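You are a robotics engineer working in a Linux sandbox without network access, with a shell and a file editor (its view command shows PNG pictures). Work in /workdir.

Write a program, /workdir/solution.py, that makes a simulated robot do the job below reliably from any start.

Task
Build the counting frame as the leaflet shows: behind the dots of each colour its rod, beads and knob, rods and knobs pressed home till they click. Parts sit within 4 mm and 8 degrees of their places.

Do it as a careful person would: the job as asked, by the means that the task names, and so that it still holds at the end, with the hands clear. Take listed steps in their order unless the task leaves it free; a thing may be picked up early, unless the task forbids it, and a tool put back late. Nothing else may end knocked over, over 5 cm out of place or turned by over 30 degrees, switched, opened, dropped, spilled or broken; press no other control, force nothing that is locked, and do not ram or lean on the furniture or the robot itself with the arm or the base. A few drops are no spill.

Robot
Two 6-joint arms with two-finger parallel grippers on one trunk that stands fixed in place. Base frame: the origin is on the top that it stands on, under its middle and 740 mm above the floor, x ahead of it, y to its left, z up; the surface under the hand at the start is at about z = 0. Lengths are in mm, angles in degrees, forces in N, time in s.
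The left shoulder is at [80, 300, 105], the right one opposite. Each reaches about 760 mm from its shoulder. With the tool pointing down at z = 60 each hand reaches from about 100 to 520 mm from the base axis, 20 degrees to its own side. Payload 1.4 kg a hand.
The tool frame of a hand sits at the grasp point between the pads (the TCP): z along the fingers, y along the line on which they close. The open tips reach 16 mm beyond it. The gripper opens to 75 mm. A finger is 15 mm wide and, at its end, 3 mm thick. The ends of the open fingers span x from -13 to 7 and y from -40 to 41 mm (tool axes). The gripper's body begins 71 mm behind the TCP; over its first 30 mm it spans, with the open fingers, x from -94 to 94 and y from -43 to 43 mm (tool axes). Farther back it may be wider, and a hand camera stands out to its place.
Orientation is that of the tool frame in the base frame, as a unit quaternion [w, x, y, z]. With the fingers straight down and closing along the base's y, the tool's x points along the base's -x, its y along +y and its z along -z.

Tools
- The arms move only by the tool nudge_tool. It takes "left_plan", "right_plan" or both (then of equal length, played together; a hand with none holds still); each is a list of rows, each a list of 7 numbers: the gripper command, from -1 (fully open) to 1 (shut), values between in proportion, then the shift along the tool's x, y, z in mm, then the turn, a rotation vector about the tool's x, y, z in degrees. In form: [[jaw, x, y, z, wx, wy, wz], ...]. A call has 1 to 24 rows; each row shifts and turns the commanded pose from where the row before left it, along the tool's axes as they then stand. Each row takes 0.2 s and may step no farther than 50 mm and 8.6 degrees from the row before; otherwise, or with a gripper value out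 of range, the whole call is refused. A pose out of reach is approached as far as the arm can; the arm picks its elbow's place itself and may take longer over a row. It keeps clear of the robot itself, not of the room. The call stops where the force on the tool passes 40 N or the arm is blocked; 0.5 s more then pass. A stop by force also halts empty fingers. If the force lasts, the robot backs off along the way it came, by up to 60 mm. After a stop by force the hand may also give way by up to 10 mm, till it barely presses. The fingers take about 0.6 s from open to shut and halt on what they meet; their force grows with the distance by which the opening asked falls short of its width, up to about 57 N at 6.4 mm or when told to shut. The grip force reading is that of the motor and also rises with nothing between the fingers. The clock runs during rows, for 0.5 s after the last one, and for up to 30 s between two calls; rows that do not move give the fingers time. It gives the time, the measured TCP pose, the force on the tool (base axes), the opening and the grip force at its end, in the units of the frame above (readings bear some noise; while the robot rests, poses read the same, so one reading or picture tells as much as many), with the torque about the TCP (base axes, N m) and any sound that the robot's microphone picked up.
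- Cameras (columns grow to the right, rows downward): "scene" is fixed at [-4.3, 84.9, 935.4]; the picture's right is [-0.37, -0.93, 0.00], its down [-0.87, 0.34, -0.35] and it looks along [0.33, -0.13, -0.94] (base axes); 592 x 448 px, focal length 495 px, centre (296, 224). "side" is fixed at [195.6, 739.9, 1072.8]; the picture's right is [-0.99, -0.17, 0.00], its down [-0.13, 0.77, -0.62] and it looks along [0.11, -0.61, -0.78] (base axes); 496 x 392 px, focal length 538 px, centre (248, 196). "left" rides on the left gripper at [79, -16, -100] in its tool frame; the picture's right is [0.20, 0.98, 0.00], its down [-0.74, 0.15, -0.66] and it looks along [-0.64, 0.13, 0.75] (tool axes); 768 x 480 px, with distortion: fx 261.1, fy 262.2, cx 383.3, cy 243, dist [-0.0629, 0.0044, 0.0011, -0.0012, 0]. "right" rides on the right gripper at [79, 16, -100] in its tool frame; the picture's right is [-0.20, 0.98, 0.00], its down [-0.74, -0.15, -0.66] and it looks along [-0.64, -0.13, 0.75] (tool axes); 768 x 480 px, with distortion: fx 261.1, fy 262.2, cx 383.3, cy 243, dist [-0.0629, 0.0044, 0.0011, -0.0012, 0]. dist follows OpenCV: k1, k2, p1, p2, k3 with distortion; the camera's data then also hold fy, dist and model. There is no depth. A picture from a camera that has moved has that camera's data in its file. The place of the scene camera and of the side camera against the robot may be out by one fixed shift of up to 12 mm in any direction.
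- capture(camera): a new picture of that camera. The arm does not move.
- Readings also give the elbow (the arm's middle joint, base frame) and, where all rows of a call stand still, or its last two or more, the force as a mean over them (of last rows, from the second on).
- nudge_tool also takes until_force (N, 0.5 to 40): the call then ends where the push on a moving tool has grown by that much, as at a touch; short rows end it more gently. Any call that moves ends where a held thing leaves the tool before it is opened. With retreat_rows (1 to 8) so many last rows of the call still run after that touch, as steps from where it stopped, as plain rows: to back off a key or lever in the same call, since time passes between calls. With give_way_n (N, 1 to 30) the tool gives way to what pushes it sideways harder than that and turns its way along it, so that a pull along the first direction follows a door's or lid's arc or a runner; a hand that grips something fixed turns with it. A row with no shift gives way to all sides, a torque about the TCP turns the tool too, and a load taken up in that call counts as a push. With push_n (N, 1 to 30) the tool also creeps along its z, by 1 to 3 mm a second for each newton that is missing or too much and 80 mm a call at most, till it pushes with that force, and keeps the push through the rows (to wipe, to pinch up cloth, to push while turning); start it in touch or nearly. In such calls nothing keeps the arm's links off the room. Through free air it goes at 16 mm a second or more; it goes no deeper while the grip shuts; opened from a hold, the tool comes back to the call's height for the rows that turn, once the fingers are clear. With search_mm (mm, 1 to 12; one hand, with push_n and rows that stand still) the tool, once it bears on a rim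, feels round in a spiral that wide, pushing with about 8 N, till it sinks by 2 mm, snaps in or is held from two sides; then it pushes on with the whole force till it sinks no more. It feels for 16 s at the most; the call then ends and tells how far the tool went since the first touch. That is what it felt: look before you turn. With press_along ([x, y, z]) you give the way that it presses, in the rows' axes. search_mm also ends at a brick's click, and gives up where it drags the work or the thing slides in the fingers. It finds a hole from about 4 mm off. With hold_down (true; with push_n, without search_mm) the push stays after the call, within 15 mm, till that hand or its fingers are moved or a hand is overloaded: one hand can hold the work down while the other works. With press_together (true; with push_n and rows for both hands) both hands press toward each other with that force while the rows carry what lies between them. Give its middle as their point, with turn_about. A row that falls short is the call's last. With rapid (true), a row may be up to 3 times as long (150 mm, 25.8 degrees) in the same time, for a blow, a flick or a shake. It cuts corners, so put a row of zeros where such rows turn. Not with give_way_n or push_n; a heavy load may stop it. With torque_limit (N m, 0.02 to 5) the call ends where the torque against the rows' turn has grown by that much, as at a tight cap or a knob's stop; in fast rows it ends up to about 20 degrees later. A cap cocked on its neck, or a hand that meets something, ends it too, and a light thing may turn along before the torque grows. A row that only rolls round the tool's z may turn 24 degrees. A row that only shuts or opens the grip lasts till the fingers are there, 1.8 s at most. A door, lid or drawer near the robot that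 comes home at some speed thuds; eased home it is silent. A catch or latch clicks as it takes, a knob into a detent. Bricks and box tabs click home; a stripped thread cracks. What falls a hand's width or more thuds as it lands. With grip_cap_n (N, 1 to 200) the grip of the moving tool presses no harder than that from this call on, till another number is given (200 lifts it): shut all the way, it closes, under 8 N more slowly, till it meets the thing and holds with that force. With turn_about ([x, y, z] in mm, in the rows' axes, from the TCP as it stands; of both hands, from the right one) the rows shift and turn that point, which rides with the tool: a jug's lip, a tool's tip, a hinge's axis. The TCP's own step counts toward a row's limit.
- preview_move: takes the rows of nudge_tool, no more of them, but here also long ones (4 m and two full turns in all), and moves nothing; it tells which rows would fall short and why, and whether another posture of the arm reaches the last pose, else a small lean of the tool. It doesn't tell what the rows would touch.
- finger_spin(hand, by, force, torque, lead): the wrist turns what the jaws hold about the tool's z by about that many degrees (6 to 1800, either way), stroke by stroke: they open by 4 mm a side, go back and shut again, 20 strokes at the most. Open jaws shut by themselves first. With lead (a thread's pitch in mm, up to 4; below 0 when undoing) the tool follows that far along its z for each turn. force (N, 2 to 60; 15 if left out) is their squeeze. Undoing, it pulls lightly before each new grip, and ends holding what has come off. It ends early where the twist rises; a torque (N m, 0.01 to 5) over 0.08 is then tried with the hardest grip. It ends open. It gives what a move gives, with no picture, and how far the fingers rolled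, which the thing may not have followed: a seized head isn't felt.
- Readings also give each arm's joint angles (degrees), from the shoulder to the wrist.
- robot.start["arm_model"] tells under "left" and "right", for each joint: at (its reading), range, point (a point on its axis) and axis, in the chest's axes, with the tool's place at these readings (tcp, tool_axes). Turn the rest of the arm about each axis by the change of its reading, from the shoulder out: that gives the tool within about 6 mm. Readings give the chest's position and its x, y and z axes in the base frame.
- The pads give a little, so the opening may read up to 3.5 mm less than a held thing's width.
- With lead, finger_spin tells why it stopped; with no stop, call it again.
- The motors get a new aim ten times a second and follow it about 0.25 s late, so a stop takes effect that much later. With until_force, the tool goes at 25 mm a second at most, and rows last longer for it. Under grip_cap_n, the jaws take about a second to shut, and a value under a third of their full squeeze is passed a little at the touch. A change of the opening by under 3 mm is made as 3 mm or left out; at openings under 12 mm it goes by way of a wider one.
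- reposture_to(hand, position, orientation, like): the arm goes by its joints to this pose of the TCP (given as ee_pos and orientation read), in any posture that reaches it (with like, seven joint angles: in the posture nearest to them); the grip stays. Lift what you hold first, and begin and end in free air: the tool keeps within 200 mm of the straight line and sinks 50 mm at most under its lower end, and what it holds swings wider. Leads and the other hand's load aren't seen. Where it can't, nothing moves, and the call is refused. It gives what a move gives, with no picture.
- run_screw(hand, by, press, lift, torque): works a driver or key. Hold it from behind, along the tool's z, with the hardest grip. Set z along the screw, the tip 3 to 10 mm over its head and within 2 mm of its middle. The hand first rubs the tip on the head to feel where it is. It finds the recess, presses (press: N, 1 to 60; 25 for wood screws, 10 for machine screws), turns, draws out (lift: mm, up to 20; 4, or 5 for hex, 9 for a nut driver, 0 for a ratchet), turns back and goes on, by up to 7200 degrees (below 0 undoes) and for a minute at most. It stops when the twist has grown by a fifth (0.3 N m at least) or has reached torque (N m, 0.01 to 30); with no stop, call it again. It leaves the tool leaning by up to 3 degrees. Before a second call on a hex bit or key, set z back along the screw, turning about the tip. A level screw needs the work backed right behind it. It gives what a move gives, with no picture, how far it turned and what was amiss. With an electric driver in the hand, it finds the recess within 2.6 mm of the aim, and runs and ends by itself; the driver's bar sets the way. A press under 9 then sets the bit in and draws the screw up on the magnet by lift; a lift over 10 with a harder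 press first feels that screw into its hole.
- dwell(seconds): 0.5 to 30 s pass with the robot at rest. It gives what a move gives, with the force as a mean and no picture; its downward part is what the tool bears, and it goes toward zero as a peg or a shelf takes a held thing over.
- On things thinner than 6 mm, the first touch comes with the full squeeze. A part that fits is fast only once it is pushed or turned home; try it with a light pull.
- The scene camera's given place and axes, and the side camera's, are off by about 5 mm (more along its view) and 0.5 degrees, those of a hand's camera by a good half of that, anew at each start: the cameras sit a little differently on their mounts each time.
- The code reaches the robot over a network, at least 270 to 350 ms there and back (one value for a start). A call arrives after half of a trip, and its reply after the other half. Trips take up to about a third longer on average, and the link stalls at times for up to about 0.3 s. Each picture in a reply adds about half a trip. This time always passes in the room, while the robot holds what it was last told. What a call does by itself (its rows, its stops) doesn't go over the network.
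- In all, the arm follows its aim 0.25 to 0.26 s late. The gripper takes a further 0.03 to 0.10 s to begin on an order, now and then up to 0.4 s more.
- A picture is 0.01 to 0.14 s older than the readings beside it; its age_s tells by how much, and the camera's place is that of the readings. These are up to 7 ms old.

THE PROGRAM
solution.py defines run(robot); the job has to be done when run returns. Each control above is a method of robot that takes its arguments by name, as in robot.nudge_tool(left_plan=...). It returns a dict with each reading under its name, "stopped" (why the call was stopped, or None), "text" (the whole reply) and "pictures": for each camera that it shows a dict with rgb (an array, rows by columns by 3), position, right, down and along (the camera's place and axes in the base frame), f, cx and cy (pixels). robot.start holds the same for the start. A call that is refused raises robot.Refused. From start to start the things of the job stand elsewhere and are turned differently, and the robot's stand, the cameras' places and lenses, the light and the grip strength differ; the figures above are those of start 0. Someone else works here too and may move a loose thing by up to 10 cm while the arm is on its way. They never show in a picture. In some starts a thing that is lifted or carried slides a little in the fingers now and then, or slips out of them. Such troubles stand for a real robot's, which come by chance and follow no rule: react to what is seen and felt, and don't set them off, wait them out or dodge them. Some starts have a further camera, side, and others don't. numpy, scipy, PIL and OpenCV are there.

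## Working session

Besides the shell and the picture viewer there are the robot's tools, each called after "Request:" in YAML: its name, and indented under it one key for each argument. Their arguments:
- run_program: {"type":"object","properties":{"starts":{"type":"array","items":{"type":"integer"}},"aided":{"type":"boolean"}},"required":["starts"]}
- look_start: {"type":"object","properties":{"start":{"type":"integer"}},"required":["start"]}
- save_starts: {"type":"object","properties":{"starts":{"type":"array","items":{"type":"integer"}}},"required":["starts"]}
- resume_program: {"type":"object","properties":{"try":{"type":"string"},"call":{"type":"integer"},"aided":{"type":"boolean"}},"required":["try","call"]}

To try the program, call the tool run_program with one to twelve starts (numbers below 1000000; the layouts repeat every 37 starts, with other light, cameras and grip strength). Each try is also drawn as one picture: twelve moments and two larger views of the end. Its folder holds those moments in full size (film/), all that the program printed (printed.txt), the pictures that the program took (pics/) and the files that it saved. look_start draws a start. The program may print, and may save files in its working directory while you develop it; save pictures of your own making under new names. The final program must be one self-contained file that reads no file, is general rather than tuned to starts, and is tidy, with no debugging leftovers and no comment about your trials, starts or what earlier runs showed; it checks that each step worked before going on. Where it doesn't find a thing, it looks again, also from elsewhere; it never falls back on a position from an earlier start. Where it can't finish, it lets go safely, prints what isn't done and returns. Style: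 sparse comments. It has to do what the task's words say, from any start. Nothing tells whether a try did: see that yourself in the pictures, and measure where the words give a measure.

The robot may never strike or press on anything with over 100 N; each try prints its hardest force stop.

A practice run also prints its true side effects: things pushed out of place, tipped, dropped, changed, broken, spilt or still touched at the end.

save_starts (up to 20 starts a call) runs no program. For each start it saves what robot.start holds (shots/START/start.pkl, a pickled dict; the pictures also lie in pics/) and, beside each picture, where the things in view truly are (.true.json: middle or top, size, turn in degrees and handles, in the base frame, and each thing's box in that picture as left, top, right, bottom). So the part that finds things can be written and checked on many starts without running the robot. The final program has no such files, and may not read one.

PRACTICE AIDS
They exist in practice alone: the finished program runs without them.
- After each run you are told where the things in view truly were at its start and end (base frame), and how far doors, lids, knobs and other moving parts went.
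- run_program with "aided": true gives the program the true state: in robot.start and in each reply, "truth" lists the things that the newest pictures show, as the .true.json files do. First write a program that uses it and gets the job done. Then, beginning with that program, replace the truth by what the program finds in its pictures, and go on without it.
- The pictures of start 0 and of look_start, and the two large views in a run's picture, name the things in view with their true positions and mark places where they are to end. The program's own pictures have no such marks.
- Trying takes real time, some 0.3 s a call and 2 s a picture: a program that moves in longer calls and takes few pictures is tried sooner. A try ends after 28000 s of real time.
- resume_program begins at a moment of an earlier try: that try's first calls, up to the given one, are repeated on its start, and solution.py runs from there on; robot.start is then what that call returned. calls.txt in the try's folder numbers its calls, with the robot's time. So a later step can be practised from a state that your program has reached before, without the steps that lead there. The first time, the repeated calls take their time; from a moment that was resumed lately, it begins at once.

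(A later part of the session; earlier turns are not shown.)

```bash
cd /workdir; cat p5_job.py p6_work.py
```

```text
# ---------------------------------------------------------------- the job

OPENING = {"rod": 34.0, "bead": 57.0, "knob": 44.0}
RELEASE = {"rod": 30.0, "bead": 53.0, "knob": 40.0}
CLOSING = {"rod": [0.0], "bead": [45.0, 39.5], "knob": [0.0]}
# Where the middle of a part is to lie in the hand, and how near the fingers must come to that (tool axes).
IN_HAND = {"bead": np.array([-1, 0, 5]), "knob": np.array([-1.5, 0, 7])}
LEEWAY = {"rod": [2.5, 0.9, 3], "bead": [3, 1.8, 2.5], "knob": [2, 1.1, 2]}
TILTS, YAWS = np.arange(-15.0, 50, 5), np.arange(-180.0, 180, 10)
BEST_TILT = {"rod": (18, 12), "bead": (15, 6), "knob": (10, 12)}
LEAN = {"rod": 7.0, "bead": 0.0, "knob": -9.0}
OVER_RIM = 13.0
# Where else the way in is sought, one try after another (along and across the camera's view).
SWEEP = np.array([[0, 0, 0], [0, 0, 0], [4, 0, 0], [-4, 0, 0], [0, 1.6, 0], [0, -1.6, 0], [8, 0, 0], [-8, 0, 0]])
TRIES = 5


def leaflet_steps():
    """Each part at its seat in the board's frame, in the leaflet's order."""
    rods = [Part("rod", c, pose(socket(c) - HOLE_DEPTH * UP)) for c in COLOURS[::-1]]
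    beads = [Part("bead", c, pose(socket(c) + (i + 0.5) * BEAD_HEIGHT * UP)) for c in COLOURS for i in range(beads_for(c))]
    knobs = [Part("knob", c, pose(rod_top(c) + (KNOB_RADIUS - PEG_LENGTH) * UP)) for c in COLOURS]
    return rods + beads + knobs


def rod_top(colour):
    return socket(colour) + (rod_length(colour) - HOLE_DEPTH) * UP


def entry(step):
    """Where a part's lower end first meets what takes it, in the board's frame."""
    return socket(step.colour) if step.kind == "rod" else rod_top(step.colour)


def grip_height(part):
    return max(rod_length(part.colour) - 50, 47) if part.kind == "rod" else 0


def full_depth(step, held):
    """How far a part is taken down from its entry. A bead is let go where the rod's top comes near the palm."""
    depth = entry(step)[2] - step.tip[2]
    if step.kind != "bead":
        return depth
    return min(depth - 2, (54 + held.place[2]) / abs(held.T[2, 2]) + step.below)


def backed(T, back, up):
    """These tool poses, drawn back toward the camera's side and raised."""
    return shifted(T, back * unit(T[..., :3, 0] * [1, 1, 0]) + up * UP)


def grasp_of(part, R, rise=0.0):
    return pose(apply(part.T, grip_height(part) * UP) + rise * UP - R @ IN_HAND.get(part.kind, 0 * UP), R)


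# via: a spot where the part is set down to be taken anew. rise: how much higher than usual it is gripped.
Grasp = collections.namedtuple("Grasp", "burden arm part R rise via")


class Job:
    def __init__(self, robot):
        robot = Spy(robot)  #DBG
        self.robot = robot
        self.arms = [Arm(robot, side) for side in ("left", "right")]
        self.room, self.steps = Room(self.arms), leaflet_steps()
        self.cameras = [name for name in robot.start["pictures"] if name not in ("left", "right")]
        self.camera_shift = {name: np.zeros(3) for name in self.cameras}
        self.site, self.sightings, self.failed = None, [], []

    # ------------------------------------------------------------ finding things

    def overview(self, camera):
        view = View(self.robot.capture(camera=camera)["pictures"][camera])
        view.T = shifted(view.T, self.camera_shift[camera])
        LOG(view, camera)  #DBG
        globe = unit(lattice((1, 1), (1, 1), (1, 1)))
        return view.hide([ball[:3] + ball[3] * globe for arm in self.arms for ball in arm.balls(arm.joints)], 0)

    def park(self, arm, swing=0):
        goal = Arm.PARK + [swing, 0, 0, 0, 0, 0]
        if abs(arm.joints - goal).max() > 8:
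            self.room.travel(arm, goal)

    def use(self, arm):
        for other in self.arms:
            if other is not arm:
                self.park(other)

    def fold_arms(self):
        for arm in self.arms:
            here = arm.tool
            outward = here[:3, 3] - arm.kin.foot
            arm.glide(pose(here[:3, 3] * [1, 1, 0] - 50 * unit(outward * [1, 1, 0]) + 260 * UP,
                           attitude(heading(outward), 30)), 20)
            arm.follow([np.r_[arm.joints[0], Arm.PARK[1:]]])
            arm.follow([Arm.PARK])

    def set_board(self, T):
        self.site, self.room.board = T, on_table(T)
        corners = apply(T, lattice((145, 145), (55, 55), (0, 1)))
        self.room.back = max(self.room.back, corners[:, 0].max() + 10)

    def board_outline(self, eye):
        taken = [part.colour for part in self.room.fitted]
        return board_outline(eye, [colour for colour in COLOURS if colour not in taken])

    def find_board(self):
        """By the fixed cameras, with the arms swung aside if need be. Returns the view that showed it."""
        headings = np.arange(0, 360, 2.0) if self.site is None else heading(self.site[:3, 0]) + np.arange(-50, 50, 2.0)
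        for swing in (0, 35, 60):
            for arm in self.arms:
                self.park(arm, swing)
            for camera in self.cameras + self.arms * bool(swing):
                view = camera.look() if camera in self.arms else self.overview(camera)
                fit = spot_board(view, self.board_outline, headings)
                if fit:
                    print('  board', swing, camera, fit.found, self.site is not None and twist(inv(self.room.board) @ fit.T))  #DBG
                    if self.site is None or norm(twist(inv(self.site) @ fit.T) * [1, 1, 0, 0, 0, 2.5]) > 8:
                        self.set_board(on_table(fit.T))
                    return view
        raise Trouble("the board is not to be seen")

    def calibrate(self, low):
        """Look at the board from several postures to learn how far the arms' readings are off."""
        board = self.room.board
        ends = apply(board, [socket("red"), socket("blue")]) if not low else apply(board, [[-50, 0, 36], [50, 0, 36]])
        self.sightings.append([])
        for arm in self.arms[::-1 if low else 1]:
            self.use(arm)
            views = []
            postures = self.room.lookouts(arm, ends, (130, 330) if low else (200, 450), 0.62, low)
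            for q in self.room.varied(postures, 5):
                self.room.travel(arm, q)
                views.append(arm.look())
                fit = views[-1].search(self.board_outline, board, [15] * 3 + [5] * 3, views[-1].swung(board, 9, 0.9, 3), 4)
                if fit.share > 0.75:
                    self.sightings[-1].append((arm, arm.read + arm.play, fit))
            print(arm.side, len(postures), len(self.sightings[-1]), end=' ')  #DBG
            if views and not low:
                arm.find_fingers(views)
        if len(self.sightings[-1]) < 3:
            self.sightings.pop()
            raise Trouble("the hands' cameras do not find the board")
        board = fit_errors(self.arms, self.sightings)
        print('board', twist(inv(self.room.board) @ board)[[0, 1, 5]], 'res', np.array([norm(twist(inv(a.kin.forward(q + a.bend(q)) @ a.lens() @ f.X) @ board)[:3]) for g in self.sightings for a, q, f in g]))  #DBG
        self.set_board(board)

    def overviews(self):
        """Pictures by the fixed cameras, whose places are put right by the board on the first time."""
        views = []
        for arm in self.arms:
            self.park(arm)
        for camera in self.cameras:
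            view = self.overview(camera)
            if not self.room.trays and not self.camera_shift[camera].any():
                fit = spot_board(view, self.board_outline)
                if fit and norm(self.room.board[:3, 3] - fit.T[:3, 3]) < 30:
                    self.camera_shift[camera] = self.room.board[:3, 3] - fit.T[:3, 3]
                    view.T = shifted(view.T, self.camera_shift[camera])
                    if camera == self.cameras[0]:
                        self.room.right = spot_wall(view, self.room.board)
            views.append(view)
        return views

    def survey(self):
        """Find every loose part, by the fixed cameras and by both hands' cameras."""
        room, sightings = self.room, []
        for _ in range(3):
            views = self.overviews()
            for arm, side in zip(self.arms, (1, -1)):
                self.use(arm)
                middle = np.array([330, max(room.board[1, 3] + side * 260, room.right + 130), 30])
                for q in room.varied(room.lookouts(arm, middle + [[-110, 0, 0], [130, 0, 40]], (250, 420), 0.7), 3):
                    room.travel(arm, q)
                    views.append(arm.look())
                    LOG(views[-1], 'survey')  #DBG
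            sightings += [sighting for view in views for sighting in spot_parts(view.without(room.built()))]
            self.take_stock(sightings)
            if len(room.trays) < 2:
                self.find_trays(views)
            if len(room.loose) + len(room.fitted) == len(self.steps):
                break

    def find_trays(self, views):
        room = self.room
        groups = [[p.place for p in room.loose if (p.place[1] - room.board[1, 3]) * side > 0] for side in (1, -1)]
        fits = [spot_tray(views, np.mean(group, 0)) for group in groups if group]
        room.trays = max(room.trays, [on_table(fit.T) for fit in fits if fit], key=len)
        print('trays', [fit and (fit.found, round(fit.share, 2), fit.T[:2, 3]) for fit in fits])  #DBG

    def take_stock(self, sightings):
        """Keep the best supported sightings, as many of each sort as the leaflet still needs."""
        room, votes = self.room, {}
        for rating, part in sorted(sightings, key=lambda sighting: -sighting[0]):
            same = next((p for p in votes if p.name == part.name and norm(p.place - part.place) < 20), part)
            votes[same] = votes.get(same, 0) + rating ** 2
        room.loose = []
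        for step in self.steps[len(room.fitted):]:
            left = max([room.board[1, 3]] + [part.place[1] for part in room.loose])
            fits = [p for p in votes if p.name == step.name and p.place[1] < room.left
                    and all(norm(p.place - o.place) > 24 for o in room.loose)]
            if fits:
                stray = (lambda p: p.place[1] > left + 50) if step.kind == "knob" else (lambda p: False)
                room.loose.append(max(fits, key=lambda p: votes[p] * (0.2 if stray(p) else 1)))
        places = np.array([part.place for part in room.loose] + [room.board[:3, 3]])
        room.floor, room.back = 24.0, max(room.back, places[:, 0].max() + 35)
        room.right = min(room.right, places[:, 1].min() - 45)
        if len(room.loose) == len(self.steps):
            room.left = places[:, 1].max() + 85
        racked = [[*part.place[:2], 7, 28] for part in room.loose if part.kind == "rod"]
        room.rack = np.vstack([room.rack] + racked)
        print('stock', len(room.loose), [(p.name, round(float(votes[p]), 1)) for p in room.loose if votes[p] < 1], 'rest', [(p.name, round(float(v), 1)) for p, v in votes.items() if p not in room.loose and v > .3], np.array([room.left, room.right, room.back]))  #DBG

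    # ------------------------------------------------------------ choosing grasps

    def pick_burdens(self, arm, part, rise=0.0):
        """For each tilt and yaw of the hand. Yaws at which a grasp has failed at this place count as awkward."""
        grasps = grasp_of(part, attitude(YAWS, TILTS[:, None]), rise).reshape(-1, 4, 4)
        away = backed(grasps, 45, 25) if part.kind == "rod" else backed(grasps, 10, 50)
        runs = np.stack([away, shifted(grasps, 30 * UP), grasps], 1)
        burdens = self.room.burden(arm, runs, OPENING[part.kind], skip=[part]).reshape(len(TILTS), -1)
        for grasp in self.failed:
            if norm(grasp.part.place - part.place) < 20 and grasp.rise == rise:
                burdens += 30 * (abs(turn(2, YAWS)[:, :, 1] @ grasp.R[:, 1]) > 0.88)
        return burdens

    def placing(self, arm, held, step):
        """The easiest way to fit a held part: burden, yaw of the hand, and how far to go down from the entry."""
        entries = pose(apply(self.room.board, entry(step)), turn(2, YAWS))
        hold = pose(held.below * UP) @ inv(held.T)
        column = [part for part in self.room.fitted if part.colour == step.colour]
        full, lean, ways = full_depth(step, held), LEAN[step.kind], []
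        for depth in [full] + [full - less for less in (12, 24, 36) if step.kind == "bead" and full - less > 22]:
            stages = [pose(14 * UP, turn(1, lean)), pose(0 * UP, turn(1, lean)) if lean else pose(-depth / 2 * UP), pose(-depth * UP)]
            runs = entries[:, None] @ np.array(stages) @ hold
            burdens = self.room.burden(arm, runs, RELEASE[step.kind], held, column, 25 * bool(lean)) + (full - depth) / 4
            ways.append((burdens.min(), YAWS[burdens.argmin()], depth))
            if burdens.min() < 8:
                break
        return min(ways, key=lambda way: way[0])

    def choose(self, step):
        """The easiest grasp for a step."""
        def best(arm, part, onward, via=None, rise=0.0):
            total = self.pick_burdens(arm, part, rise) + onward[:, None]
            i, j = np.unravel_index(total.argmin(), total.shape)
            return Grasp(total[i, j], arm, part, attitude(YAWS[j], TILTS[i]), rise, via)

        holds = [step.at(inv(grasp_of(step.at(np.eye(4)), attitude(0, tilt)))) for tilt in TILTS]
        usual, scope = BEST_TILT[step.kind]
        placing = {arm: np.array([self.placing(arm, held, step)[0] if tilt > 0 else np.inf for held, tilt in zip(holds, TILTS)])
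                   + ((TILTS - usual) / scope) ** 2 for arm in self.arms}
        parts = [part for part in self.room.loose if part.name == step.name]
        options = [best(arm, part, placing[arm]) for arm in self.arms for part in parts]
        if options and step.kind != "rod" and min(option.burden for option in options) > 30:
            onward = {spot: min(best(arm, spot, placing[arm]).burden for arm in self.arms) + 12 for spot in self.room.spots(step)}
            for arm in self.arms:
                costs = {spot: cost + self.pick_burdens(arm, spot).min(1) for spot, cost in onward.items() if cost < 60}
                for spot in sorted(costs, key=lambda spot: costs[spot].min())[:2]:
                    options += [best(arm, part, costs[spot] + rise, spot, rise) for part in parts for rise in (0.0, OVER_RIM)]
        grasp = min(options, key=lambda option: option.burden, default=None)
        if grasp is None or np.isinf(grasp.burden):
            raise Trouble("no %s is %s" % (step.name, "within reach" if parts else "to be seen"))
        return grasp

    # ------------------------------------------------------------ looking closely

    def sight_part(self, arm, part, reach):
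        """Bring a loose part's place up to date by the hand's camera."""
        view = arm.look()
        fit = sight_racked(view, part) if part.kind == "rod" else sight_loose(view, part, reach)
        LOG(view, 'part %s %.2f %.2f' % (part.name, fit.share, fit.shown), (part, fit))  #DBG
        if fit.share < 0.5 or fit.shown < 0.3:
            raise Trouble("the %s is not where it was" % part.name)
< truncated lines 277-347 >
...in steps], 0))
        for tries in range(4):
            if tries:
                postures = self.room.lookouts(arm, [middle], (150, 330), 0.3, True)
                if not len(postures):
                    break
                self.room.travel(arm, postures[0])
            view = arm.look()
            steps = [step for step in steps if not self.is_seated(view, step)]
            if not steps:
                break
        return steps

    # ------------------------------------------------------------ handling

    def approach(self, arm, goal, standoffs, skip):
        """Travel to the first easy one of these standoffs (back, up) from a pose."""
        runs = np.array([[backed(goal, back * s, up * (0.6 + 0.4 * s)) for s in (0.3, 0.65, 1)] for back, up in standoffs])
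        burdens = self.room.burden(arm, runs, arm.opening if arm.held is None else arm.width, arm.held, skip)
        if np.isinf(burdens).all():
            raise Trouble("no room to approach")
        self.room.travel(arm, arm.kin.inverse(runs[np.argmin(burdens + 3 * np.arange(len(runs))), -1]))

    def reach_for(self, grasp):
        """Bring the open fingers round a loose part, by sight."""
        arm, part = grasp.arm, grasp.part

        def goal():
            return grasp_of(part, grasp.R, grasp.rise)

        arm.opening = OPENING[part.kind]
        self.approach(arm, goal(), [(65, 30), (45, 25)] if part.kind == "rod" else [(25, 70), (10, 50)], [part])
        self.sight_part(arm, part, 16)
        arm.glide(backed(goal(), 28, 8) if part.kind == "rod" else backed(goal(), 4, 28), 10)
        self.sight_part(arm, part, 4)
        if self.room.clearance(arm, arm.kin.inverse(goal()[None]), arm.opening, None, [part], True)[0] < -3:
            raise Trouble("no room for the fingers at the %s" % part.name)
        arm.glide(goal(), free=False)
        for last in (False, False, False, False, True):
            if part.kind != "rod":
                self.sight_part(arm, part, 2)
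            miss = apply(inv(arm.tool), goal()[:3, 3])
            print('  miss', miss)  #DBG
            if norm(miss / LEEWAY[part.kind]) < (2 if last else 1):
                return
            if last or norm(miss) > 12:
                arm.glide(shifted(arm.tool, 25 * UP))
                raise Trouble("something keeps the fingers from the %s" % part.name)
            arm.inch(np.zeros(3), [goal()[:3, 3]], True)

    def pick(self, grasp):
        arm, part = grasp.arm, grasp.part
        self.use(arm)
        self.failed.append(grasp)
        self.reach_for(grasp)
        before = inv(arm.tool) @ part.T
        axis = unit(before[:3, 2] * [1, 0, 1])
        origin = apply(before, grip_height(part) * UP) * [1, 0, 1] - grip_height(part) * axis
        for opening in CLOSING[part.kind]:
            arm.grip(opening)
        say(arm, 'shut %s' % before[:3, 3])  #DBG
        arm.held = part.at(pose(origin, np.c_[np.cross([0, 1, 0], axis), [0, 1, 0], axis]))
        arm.taken = arm.held.T
        if not arm.gripping:
            self.let_go(arm)
            raise Trouble("the fingers missed the %s" % part.name)
        self.room.loose.remove(part)
        arm.glide(shifted(arm.tool, 32 * part.T[:3, 2]), 5)
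        self.sight_held(arm, arm.look())
        self.failed.pop()
        print('  held', arm.held.place - origin, angle(axis, arm.held.T[:3, 2]))  #DBG

    def let_go(self, arm):
        kind, arm.held = arm.held.kind, None
        arm.grip(RELEASE[kind])

    def set_down(self, arm, spots):
        """Stand the held part on the easiest of these spots."""
        poses = np.array([pose(spot.place, turn(2, YAWS)) for spot in spots]).reshape(-1, 4, 4) @ inv(arm.held.T)
        burdens = self.room.burden(arm, np.stack([backed(poses, 10, 50), poses], 1), RELEASE[arm.held.kind], arm.held)
        if np.isinf(burdens).all():
            raise Trouble("no free spot for the %s" % arm.held.name)
        goal = poses[burdens.argmin()]
        self.approach(arm, goal, [(10, 50)], [])
        arm.glide(shifted(goal, -UP), 4, False)
        self.let_go(arm)
        self.room.loose.append(spots[burdens.argmin() // len(YAWS)])
        arm.glide(backed(goal, 10, 50))

    def hover(self, arm, step, E, offset):
        """Bring the held part to this offset from its entry E, which is sighted anew and returned."""
        for rise in (6, 0, 0, 0):
            arm.glide(arm.carrying(E @ pose(offset + rise * UP, turn(1, LEAN[step.kind]))))
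            E = self.sight_entry(arm, step, E)
            miss = apply(inv(E), arm.load.tip) - offset - rise * UP
            print('  hover', miss)  #DBG
            if not rise and norm(miss * [1, 1, 0.5]) < 2.2:
                break
        if norm(miss) > 6:
            raise Trouble("the %s cannot be held still over its place" % step.name)
        return E

    def thread(self, arm, step, E, depth):
        E = self.hover(arm, step, E, 6 * UP)
        for heights in ((4, -9), (-12,)):
            arm.inch(arm.held.tip, apply(E, np.outer(heights, UP)))
            miss = apply(inv(self.sight_entry(arm, step, E, 3)), arm.load.tip)
            print('  thread', miss)  #DBG
            if miss[2] < -5 or norm(miss[:2]) > 5.5:
                break
        if miss[2] > -5 or norm(miss[:2]) > 5.5:
            raise Trouble("the %s does not go on its rod" % step.name)
        with contextlib.suppress(Trouble):
            arm.glide(arm.carrying(E @ pose(-depth * UP)), 3, False)
        say(arm, '  down %s' % (apply(inv(E), arm.load.tip) + depth * UP))  #DBG
        LOG(arm.look(), 'down')  #DBG

    def caught(self, arm, E, level):
        """Whether the held part has sunk into its opening. A rod that has may have swung in the fingers."""
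        held, miss = arm.held, apply(inv(E), arm.load.tip)
        if held.kind == "knob":
            return arm.clicked or miss[2] < level - 6.5 and norm(miss[:2]) < 4.5
        swung = pose([0, 0, 0], turn(1, np.degrees((miss[0] - np.clip(miss[0], -3.5, 3.5)) / norm(held.tip)))) @ held.T
        if arm.clicked or (inv(E) @ arm.tool @ swung)[2, 3] < level - 5 and abs(miss[1]) < 5:
            held.T = swung
            return True
        return False

    def slide_in(self, arm, step, E):
        """Touch down leaning, short of the opening, slide on till the edge drops in, and straighten up.

        Returns the entry as the part has found it."""
        def missed(reach):
            entry_now = self.sight_entry(arm, step, E, reach, True)
            return entry_now, apply(inv(entry_now), arm.load.tip)

        bias, give = np.zeros(3), arm.give()
        for sweep in SWEEP * (1 if step.kind == "rod" else 0.5):
            start = bias + sweep + [-3.5, 0, 0]
            E = self.hover(arm, step, E, start + 6 * UP)
            arm.inch(arm.held.tip, apply(E, [start + 3 * UP, start - 2.5 * UP]))
            if apply(inv(E), arm.load.tip)[2] > 0.5:
                print('  high', apply(inv(E), arm.load.tip)[2], give)  #DBG
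                arm.inch(arm.held.tip, apply(E, [start - (1 + 1.5 * give) * UP]))
            E, miss = missed(2)
            # One picture tells least along the line of sight; the height of a touch makes up for that.
            sight = E[:3, :3].T @ (arm.load.tip - apply(arm.tool, arm.lens()[:3, 3]))
            if miss[2] > bias[2]:
                bias = sight * miss[2] / sight[2]
            miss -= bias + sweep
            print('  touch', miss, 'level', bias[2], 'F', arm.reply[arm.side + '_force'])  #DBG
            if miss[0] < 3 and abs(miss[1]) < 3.2:
                stops = np.array([[0, 0, -0.5], [0, 0, -0.7], [0, 0, -1.2]]) * give
                stops[1:, :2] = [[max(miss[0], -1), 0], [7, 0]] - miss[:2]
                arm.inch(arm.held.tip, arm.load.tip + stops @ E[:3, :3].T)
                print('  slid', missed(2)[1] - bias, 'F', arm.reply[arm.side + '_force'])  #DBG
                arm.glide(arm.carrying(pose(arm.load.tip + E[:3, 0] - (4 + 1.5 * give) * UP, E[:3, :3])), 2, False)
                E, miss = missed(3)
                print('  END', step.kind, miss, 'F', arm.reply[arm.side + '_force'], end=' ')  #DBG
                if self.caught(arm, E, np.clip(bias[2], 0, 2.5)):
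                    print('IN')  #DBG
                    return pose(arm.load.tip, E[:3, :3]) @ pose((max(bias[2], 0) - miss[2]) * UP)
                print('--')  #DBG
                bias = sight * miss[2] / sight[2]
                miss -= bias
            bias *= min(1, 6 / max(norm(bias), 1))
            arm.glide(shifted(arm.tool, (7 - miss[2]) * UP), 3)
        raise Trouble("the %s does not find its way in" % step.name)

    def press(self, arm, seat):
        """Raise the push step by step, swaying a little against jamming, till the part clicks."""
        def aims(swings):
            return arm.as_read(arm.kin.inverse(arm.carrying(seat @ pose([0, 0, 0], rotation(swings)))))

        arm.glide(arm.carrying(seat), 2, False)
        push = arm.lead_for(arm.joints, -seat[:3, 2], arm.held.tip)
        for force, sway in ((8, 0), (14, 0), (20, 0), (20, 1.2), (26, 1), (26, 2), (33, 1), (33, 2)):
            if not arm.clicked:
                s = np.linspace(0, 1, 24 if sway else 8)[:, None]
                path = aims(sway * np.sin(np.pi * s) * np.c_[np.cos(15 * s), np.sin(15 * s), 0 * s]) + force * push
                with contextlib.suppress(Trouble):
                    arm.send(path + (arm.aim - path[0]) * (1 - ramp(s, -0.1, 0.6)))
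                say(arm, '  press %d %.1f' % (force, sway))  #DBG
        arm.send(np.linspace(arm.aim, aims(np.zeros(3)), 8))

    def press_home(self, arm, step, E, depth):
        for extra in (0, 4, 8):
            with contextlib.suppress(Trouble):
                self.press(arm, E @ pose(-(depth + extra) * UP))
            if arm.clicked:
                print('  home', apply(inv(E), arm.load.tip) + depth * UP)  #DBG
                return
            miss = apply(inv(self.sight_entry(arm, step, E, 3, True)), arm.load.tip)
            if not arm.gripping or miss[2] > -4 or norm(miss[:2]) > 9:
                raise Trouble("the %s is not in its place" % step.name)
        raise Trouble("the %s does not click" % step.name)

    def fit(self, arm, step):
        burden, yaw, depth = self.placing(arm, arm.held, step)
        if np.isinf(burden):
            raise Trouble("no room to fit the %s" % step.name)
        column = [part for part in self.room.fitted if part.colour == step.colour]
        E = pose(apply(self.room.board, entry(step)), turn(2, yaw))
        self.approach(arm, arm.carrying(E @ pose([0, 0, 0], turn(1, LEAN[step.kind]))),
                      [(55, 30), (30, 26), (0, 24), (0, 16)], column)
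        E, arm.clicked = self.sight_entry(arm, step, E, 5), False
        print('  fit burden %.0f yaw %.0f' % (burden, yaw), arm.joints)  #DBG
        try:
            if step.kind == "bead":
                self.thread(arm, step, E, depth)
            else:
                self.press_home(arm, step, self.slide_in(arm, step, E), depth)
        except Trouble:
            if arm.gripping and not arm.clicked:
                arm.glide(shifted(arm.tool, max(E[2, 3] + 14 - arm.load.tip[2], 1) * UP), 3)
            if not arm.clicked and (arm.gripping or step.kind != "bead"):
                raise
        self.let_go(arm)
        self.room.fitted.append(step)
        if step.kind == "bead" and self.unseated(arm, [step]):
            self.room.fitted.pop()
            raise Trouble("the %s is not on its rod" % step.name)

    # ------------------------------------------------------------ the whole job

    def do(self, step):
        for _ in range(3):
            if step in self.room.fitted:
                return
            for arm in self.arms:
                if arm.held:
                    return self.fit(arm, step)
            grasp = self.choose(step)
            print('==', step.name, grasp.arm.side, 'burden %.0f tilt %.0f' % (grasp.burden, angle(grasp.R[:, 2], -UP)), 'via %s %s' % (grasp.via.place, grasp.rise) if grasp.via else '', CALLS[-1][0], grasp.part.place)  #DBG
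            self.pick(grasp)
            if grasp.via:
                self.set_down(grasp.arm, [grasp.via])
        raise Trouble("the %s cannot be brought to the board" % step.name)

    def empty_hands(self, kinds):
        for arm in self.arms:
            if arm.held:
                arm.grip(arm.opening)
                if not arm.gripping:
                    self.let_go(arm)
                elif arm.held.kind in kinds:
                    self.set_down(arm, self.room.spots(arm.held))
            elif arm.opening < min(RELEASE.values()):
                arm.grip(arm.width + 12)

    def recover(self, step):
        """Put down what may sit badly in the hand, and find everything anew."""
        self.empty_hands(("bead", "knob"))
        self.find_board()
        if not any(arm.held for arm in self.arms):
            arm = self.arms[int(self.room.board[1, 3] < 0)]
            if step.kind == "bead" and step not in self.room.fitted and not self.unseated(arm, [step]):
                self.room.fitted.append(step)
            self.survey()

    def insist(self, action, remedy):
        """Do something; after a trouble, apply the remedy and try again."""
        for tries in range(TRIES):
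            try:
                if tries:
                    remedy()
                return action()
            except Trouble as trouble:
                print("TROUBLE", trouble, CALLS[-1][0], len(LOGS))  #DBG
                if tries == TRIES - 1:
                    raise
                print("Trying again:", trouble)

    def find_site(self):
        self.room.right = spot_wall(self.find_board(), self.room.board)
        self.calibrate(False)

    def build(self):
        self.insist(self.fold_arms, lambda: None)
        self.insist(self.find_site, lambda: None)
        self.insist(self.survey, self.find_board)
        self.insist(lambda: self.calibrate(True), self.find_board)
        for step in self.steps:
            self.insist(lambda: self.do(step), lambda: self.recover(step))

    def finish(self):
        """Leave the hands empty and clear, and tell what isn't done."""
        for _ in range(2):
            with contextlib.suppress(Trouble):
                self.empty_hands(Part.RADIUS)
        for arm in self.arms:
            with contextlib.suppress(Trouble):
                self.park(arm)
        missing = [step.name for step in self.steps if step not in self.room.fitted]
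        print("Not done: " + ", ".join(missing) if missing else "The counting frame is built.")


def run(robot):
    job = Job(robot)
    try:
        job.build()
    except Trouble as trouble:
        print("Giving up:", trouble)
    except Exception:  #DBG
        import traceback; show(traceback.format_exc()[-900:])  #DBG
    pickle.dump(LOGS, open('log.pkl', 'wb'))  #DBG
    pickle.dump(CALLS, open('calls.pkl', 'wb'))  #DBG
    job.finish()
```

```bash
cd /workdir; sed -n 1,90p p6_work.py; sed -n 255,266p p5_job.py
```

```text
    # ------------------------------------------------------------ looking closely

    def sight_part(self, arm, part, reach):
        """Bring a loose part's place up to date by the hand's camera."""
        view = arm.look()
        fit = sight_racked(view, part) if part.kind == "rod" else sight_loose(view, part, reach)
        LOG(view, 'part %s %.2f %.2f' % (part.name, fit.share, fit.shown), (part, fit))  #DBG
        if fit.share < 0.5 or fit.shown < 0.3:
            raise Trouble("the %s is not where it was" % part.name)
        print('  seen', fit.T[:3, 3] - part.place, round(fit.share, 2), round(fit.shown, 2), fit.T[:2, 2] * 57 if part.kind == 'rod' else '')  #DBG
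        part.T = fit.T if part.kind == "rod" else pose(fit.T[:3, 3])

    def sight_held(self, arm, view):
        """Bring the held part's place in the hand up to date; it may have slid or swung since it was taken."""
        held, tool = arm.held, arm.tool
        if not arm.gripping:
            raise Trouble("the %s has left the hand" % held.name)
        if held.kind == "rod":
            foot = -inv(arm.taken)[2, 3] * UP
            outline = functools.partial(rod_outline, held.colour, foot=foot, high=-foot[2] - 18)
            T, G = tool @ arm.taken @ pose(-foot), lattice((16, 1), (16, 0.7))
            guesses = T @ pose(G[:, :1] * UP) @ pose([0, 0, 0], turn(1, G[:, 1]))
            view = view.whole()
            tip, peg = (view.match(lambda eye: outline(eye)[end], guesses, 3) for end in (slice(2, 4), slice(4, None)))
            start = guesses[np.argmax(6 * tip + peg - 0.3 * norm(G, axis=1))]
            fit = view.fit(outline, T, [0.4, 0.6, 2.5, 0.7, 6, 0.01], start, (3, 2, 2), 1)
        else:
            foot, outline = np.zeros(3), functools.partial(held_outline, held, arm.width)
            start = view.best_of(outline, tool @ held.T @ pose(lattice((8, 1), (0, 1), (8, 1))))
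            fit = view.fit(outline, tool @ arm.taken, [3, 0.7, 3, 0.01, 0.01, 0.01], start, (4, 3, 2), 0.15)
        if fit.share > 0.3:
            held.T = inv(tool) @ fit.T @ pose(foot)
        LOG(view, 'held %s %.2f %.2f' % (held.name, fit.share, fit.shown), (held, fit), taken=arm.taken)  #DBG

    def sight_board(self, view, reach):
        view = view.without(self.room.built())
        fit = view.search(self.board_outline, self.site, [4, 4, 3, 0.6, 0.6, 1.5], view.swung(self.site, reach, 0.6), 3)
        if fit.found > 30 and fit.share > 0.55:
            self.set_board(fit.T)
            return True
        print('  board lost', fit.found, fit.seen)  #DBG
        return False

    def sight_entry(self, arm, step, E, reach=2, touching=False):
        """The entry E anew, seen in the same picture as the held part. Its x is the way that the camera looks."""
        view = arm.look()
        if touching:
            LOG(view, 'touch ' + step.name)  #DBG
        else:
            self.sight_held(arm, view)
        view = view.without([arm.load])
        seen = self.sight_board(view, reach)
        top = self.site @ pose(entry(step))
        LOGS[-1]['more'].update(site=self.site, top0=top, E=E)  #DBG
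        if step.kind != "rod":
            def outline(eye):
                shaft = tube_outline(step.colour, eye, np.zeros(3), ROD_RADIUS, -40, -PEG_LENGTH, [])
                return peg_outline(step.colour, eye) + (shaft if step.kind == "bead" else [])

            start = view.best_of(outline, around(top, 6, 1), 2.5)
            peg = view.fit(outline, top, [1.5, 1.5, 1, 0.3, 0.3, 0.01], start, (3, 2, 2), 0.5)
            print('  peg', peg.T[:3, 3] - top[:3, 3], peg.found, peg.seen)  #DBG
            if peg.found >= 10 and peg.share > 0.55:
                top, seen = peg.T, True
        LOGS[-1]['more'].update(top=top)  #DBG
        if not seen and not touching:
            raise Trouble("the board is not where it was")
        return pose(top[:3, 3], align(E[:3, 2], self.site[:3, 2]) @ E[:3, :3])

    def is_seated(self, view, step):
        self.sight_board(view, 3)
        eye, part = view.T[:3, 3], step.at(self.site @ step.T)
        before = [p for p in self.room.built() if p.colour != step.colour and norm((p.place - eye)[:2]) < norm((part.place - eye)[:2])]
        LOG(view, 'seat %s %.2f' % (step.name, view.without(before).painted(part)), (part, part))  #DBG
        print('  painted', step.name, round(float(view.without(before).painted(part)), 2))  #DBG
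        return view.without(before).painted(part) > 0.7

    def unseated(self, arm, steps):
        """Those of these parts that do not show on their seats, from here or from other sides."""
        middle = apply(self.room.board, np.mean([step.place for step in steps], 0))
        for tries in range(4):
            if tries:
                postures = self.room.lookouts(arm, [middle], (150, 330), 0.3, True)
                if not len(postures):
                    break
                self.room.travel(arm, postures[0])
            view = arm.look()
            steps = [step for step in steps if not self.is_seated(view, step)]
            if not steps:
        parts = [part for part in self.room.loose if part.name == step.name]
        options = [best(arm, part, placing[arm]) for arm in self.arms for part in parts]
        if options and step.kind != "rod" and min(option.burden for option in options) > 30:
            onward = {spot: min(best(arm, spot, placing[arm]).burden for arm in self.arms) + 12 for spot in self.room.spots(step)}
            for arm in self.arms:
                costs = {spot: cost + self.pick_burdens(arm, spot).min(1) for spot, cost in onward.items() if cost < 60}
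                for spot in sorted(costs, key=lambda spot: costs[spot].min())[:2]:
                    options += [best(arm, part, costs[spot] + rise, spot, rise) for part in parts for rise in (0.0, OVER_RIM)]
        grasp = min(options, key=lambda option: option.burden, default=None)
        if grasp is None or np.isinf(grasp.burden):
            raise Trouble("no %s is %s" % (step.name, "within reach" if parts else "to be seen"))
        return grasp
```

```bash
cd /workdir; cat p4_room.py xd.py; cat ed.py
```

```text
# ---------------------------------------------------------------- the room

class Room:
    """What stands where, and ways for an arm between it all."""
    POLE = string([0, 0, 20], [-60, 0, 700], 50, 60)
    PACE = np.array([7.0, 7, 6, 4, 3.5, 2])

    def __init__(self, arms):
        self.arms, self.board = arms, None
        self.loose, self.fitted, self.trays, self.rack = [], [], [], np.zeros((0, 4))
        self.floor, self.back, self.left, self.right = 195.0, 450.0, 900.0, -430.0
        self.random = np.random.default_rng(0)

    def built(self, colour=None):
        """The parts that sit on the board, in the base frame."""
        return [part.at(self.board @ part.T) for part in self.fitted if colour in (None, part.colour)]

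    def spots(self, part, besides=None):
        """The part at each free spot in the trays."""
        taken = np.vstack([self.rack[:, :2], [[0, 0]]] + [p.place[:2] for p in self.loose if p is not besides])
        places = [p for tray in self.trays for p in apply(tray, lattice((105, 35), (45, 45), (0, 1)))]
        return [part.at(pose(p + (TRAY_FLOOR + part.below) * UP)) for p in places if norm(taken - p[:2], axis=1).min() > 58]

    def clearance(self, arm, q, opening, held=None, skip=(), low=False):
        """Least gap round the arm at each posture. low: the fingertips and the held part may go down to the work."""
        if len(q) > 100:
            return np.concatenate([self.clearance(arm, q[i:i + 100], opening, held, skip, low) for i in range(0, len(q), 100)])
        hand = arm.hand(opening)
        tips, bare = hand[:, 2] > -16, len(hand)
        if held is not None:
            hand = np.vstack([hand, held.balls()])
            tips = np.r_[tips, np.ones(len(hand) - len(tips), bool)]
        T, (links, radii), n = arm.kin.forward(q), arm.link_balls(q), len(hand)
        P = np.concatenate([hand[:, :3] @ T[:, :3, :3].transpose(0, 2, 1) + T[:, None, :3, 3], links], 1)
        x, y, z = np.moveaxis(P, -1, 0)

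        def gap_to(balls, points):
            gaps = cdist(points.reshape(-1, 3), balls[:, :3]) - balls[:, 3]
            return gaps.min(1, initial=999).reshape(points.shape[:2])

        others = [other.balls(Arm.PARK if low else other.joints) + [0, 0, 0, 10] for other in self.arms if other is not arm]
        parts = [part.balls() for part in self.loose if part not in skip]
        parts += [moved(self.board, part.balls()) for part in self.fitted if part not in skip]
        gap = np.min([gap_to(np.vstack([self.POLE] + others + parts), P), y - self.right,
                      np.maximum((self.back - x) * 0.85 + z * 0.53, np.minimum(z - 270, self.back + 150 - x))], 0)
        near = [gap[:, :n], arm.column_gaps(q - arm.errors[:6], hand), np.maximum(self.left - y, z - 90)[:, :n],
                norm(P[:, :n, None] - links[:, None, 1:7:2], axis=3).min(2) - 45]
        for tray in self.trays:
            rim = abs(box_gap(abs(apply(inv(tray), P[:, :n])[..., :2]) - TRAY_HALF + 14) - 14 + TRAY_WALL / 2) - TRAY_WALL / 2
            near.append(np.where(np.arange(n) < bare, box_gap(np.stack([rim, z[:, :n] - TRAY_TOP], -1)), 99))
        gap[:, :n] = np.min(near, 0)
        beneath = np.minimum(z[:, :n] - self.floor, gap_to(self.rack, P[:, :n]))
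        if self.board is not None:
            beneath = np.minimum(beneath, box_gap(abs(apply(inv(self.board), P[:, :n])) - [*BASE_HALF, BASE_TOP]))
        gap[:, :n] = np.minimum(gap[:, :n], np.where(tips & low, 99, beneath))
        return (gap - np.r_[hand[:, 3], radii]).min(1)

    def leg(self, a, b):
        return np.linspace(a, b, 2 + int(norm((b - a) * self.PACE) / 7))

    def waypoints(self, arm, ends):
        points = []
        for q in ends:
            T = arm.kin.forward(q)
            ways = unit(np.array([UP, -T[:3, 2], T[:3, 0] - T[:3, 2], T[:3, 0] * [1, 1, 0]]))
            points += list(arm.kin.inverse(shifted(T, np.vstack([ways * 45, ways * 95]))))
            points += [q - [0, lift, 0, 0, 0, 0] for lift in (8, 18, 35)]
        mix = self.random.uniform(-0.1, 1.1, (60, 1)).clip(0, 1)
        spread = self.random.uniform([-12, -50, -20, -15, -10, -10], [12, 0, 25, 15, 10, 10], (60, 6))
        points = np.array(points + [Arm.PARK] + list(ends[0] + mix * (ends[1] - ends[0]) + spread))
        return points[arm.room(points) > 2]

    def route(self, arm, goal, opening):
        """The cheapest way to a posture, as legs (joints, least gap); nearness to things costs much."""
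        def gaps(q):
            return self.clearance(arm, q, opening, arm.held)

        ends = np.array([arm.joints, goal])
        least = min(4, gaps(ends).min() - 1.5)
        nodes = self.waypoints(arm, ends)
        nodes = np.vstack([ends, nodes[gaps(nodes) > max(least, 4)]])
        cost = cdist(nodes * self.PACE, nodes * self.PACE) + 50
        tight = np.full(cost.shape, np.nan)
        for count in itertools.count():
            # Legs are checked only when a way would use them; unchecked ones grow dearer, so the search ends.
            total, before = dijkstra(cost * np.where(np.isnan(tight), 1.03 ** count, 1), indices=0, return_predecessors=True)
            if np.isinf(total[1]) or count > 400:
                raise Trouble("no free way for the %s arm" % arm.side)
            way = [1]
            while way[0]:
                way.insert(0, before[way[0]])
            legs = list(zip(way, way[1:]))
            fresh = [leg for leg in legs if np.isnan(tight[leg])]
            if not fresh:
                return [(nodes[j], tight[i, j]) for i, j in legs]
            for i, j in fresh:
                gap = gaps(self.leg(nodes[i], nodes[j]))
                tight[i, j] = tight[j, i] = gap.min()
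                cost[i, j] += 0.3 * (np.maximum(24 - gap, 0) ** 2).sum() if gap.min() > least else np.inf
                cost[j, i] = cost[i, j]

    def travel(self, arm, goal):
        opening = arm.width if arm.held else max(arm.opening, arm.width)
        for q, gap in self.route(arm, goal, opening):
            arm.follow(self.leg(arm.joints, q)[1:], np.clip(1.5 * gap, 10, 32))

    def burden(self, arm, poses, opening, held=None, skip=(), push=0):
        """How awkward each run of tool poses (runs by rows) is, with a push at its end; inf where it cannot be done."""
        q = arm.kin.inverse(poses)
        room, out = arm.room(q).min(1), np.full(len(q), np.inf)
        pushed = q[:, -1] + arm.lead_for(q[:, -1], -push * UP, np.zeros(3))
        room = np.minimum(room, arm.room(pushed) + 5)
        able = room > 2.5
        if able.any():
            gap = self.clearance(arm, q[able].reshape(-1, 6), opening, held, skip, True).reshape(able.sum(), -1).min(1)
            cramped = (arm.hand(0)[:, 3] - arm.column_gaps(arm.as_read(pushed[able]), arm.hand(0))).max(1)
            out[able] = (np.maximum(20 - gap, 0) ** 2 / 10 + np.maximum(13 - room[able], 0) ** 2 / 12 + np.maximum(cramped, 0)
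                         + (abs(q[able, -1, 4:]) @ [0.04, 0.01]) + np.where(gap > 1, 0, np.inf))
        return out

    def lookouts(self, arm, points, reach, steep, level=False):
        """Free postures from which the hand's camera has these points well in view. level: as at work."""
        middle = np.mean(points, 0)
        q = self.random.uniform([-30, -35, 40, 35, -55, -100], [30, 60, 130, 80, 55, 100], (40000, 6))
        q[:, 0] += heading(middle - arm.kin.foot)
        T = arm.kin.forward(q)
        cameras = T @ arm.lens()
        sights = (np.array(points)[:, None] - cameras[:, :3, 3])
        x, y, z = np.einsum("nji,pnj->ipn", cameras[:, :3, :3], sights)
        distance = norm(sights.mean(0), axis=1)
        good = (((abs(x) < 1.1 * z) & (y > -0.8 * z) & (y < 0.15 * z)).all(0) & (-sights.mean(0)[:, 2] > steep * distance)
                & (distance > reach[0]) & (distance < reach[1]) & (T[:, 2, 3] > self.floor + 30) & (arm.room(q) > 8))
        q = q[good & (abs(T[:, 2, 1]) < (0.2 if level else 0.7))][:200]
        return q[self.clearance(arm, q, 75, arm.held) > 20] if len(q) else q

    def varied(self, postures, count, besides=()):
        """Some of these postures, as unlike one another as may be."""
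        chosen = list(besides) or list(postures[:1])
        while len(chosen) < min(count, len(postures)) + len(besides):
            chosen.append(postures[cdist(postures * self.PACE, np.array(chosen) * self.PACE).min(1).argmax()])
        return chosen[len(besides):]
import pickle  #DBG
np.set_printoptions(precision=1, suppress=True, linewidth=200)  #DBG
LOGS, CALLS = [], []  #DBG
def LOG(view, tag, what=None, **more):  #DBG
    LOGS.append(dict(tag=tag, time=CALLS[-1][0], png=cv2.imencode('.png', view.raw[..., ::-1])[1].tobytes(), T=view.T, focal=view.focal, middle=view.middle, dist=view.dist, truth=Spy.truth, held=getattr(view, 'note', None) and view.note['arm'].held and view.note['arm'].held.T, tool=getattr(view, 'note', {}).get('tool'), width=getattr(view, 'note', {}).get('width'), more=more, what=what and (what[0].kind, what[0].colour, what[1].T)))  #DBG
def extra(r):  #DBG
    return [l for l in r.get('text', '').split('\n') if l and not l.startswith(('stops so far', 'head pan', 'left_', 'right_', 'chest', 'time_s', 'left joints', 'right joints'))]  #DBG
def say(a, tag):  #DBG
    r = a.reply  #DBG
    print(tag, 'p', a.tool[:3, 3], 'F', r[a.side + '_force'], 'w', a.width, 'g', r[a.side + '_grasp_force'])  #DBG
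OUT = open('debug.txt', 'a') if __name__ not in ('solution', '__main__', 'dbg') else None  #DBG
show = print  #DBG
def print(*a, **k):  #DBG
    show(*a, **k, file=OUT, flush=True)  #DBG
    if OUT and str(a[0]).startswith(('TROUBLE', 'Not done')): show(*[str(x)[:110] for x in a])  #DBG
class Spy:  #DBG
    truth = None  #DBG
    def __init__(self, robot): self.r = robot  #DBG
    def __getattr__(self, k): return getattr(self.r, k)  #DBG
    def capture(self, **k):  #DBG
        r = self.r.capture(**k); Spy.truth = r.get('truth'); return r  #DBG
def sub(f, a, b, n=1):
    s=open(f).read()
    assert s.count(a)>=1, (f,a)
    assert n==0 or s.count(a)==n, (f,a,s.count(a))
    open(f,'w').write(s.replace(a,b))
def between(f, a, b, new):
    s=open(f).read()
    i=s.index(a); j=s.index(b,i+1) if b else len(s)
    open(f,'w').write(s[:i]+new+s[j:])
```

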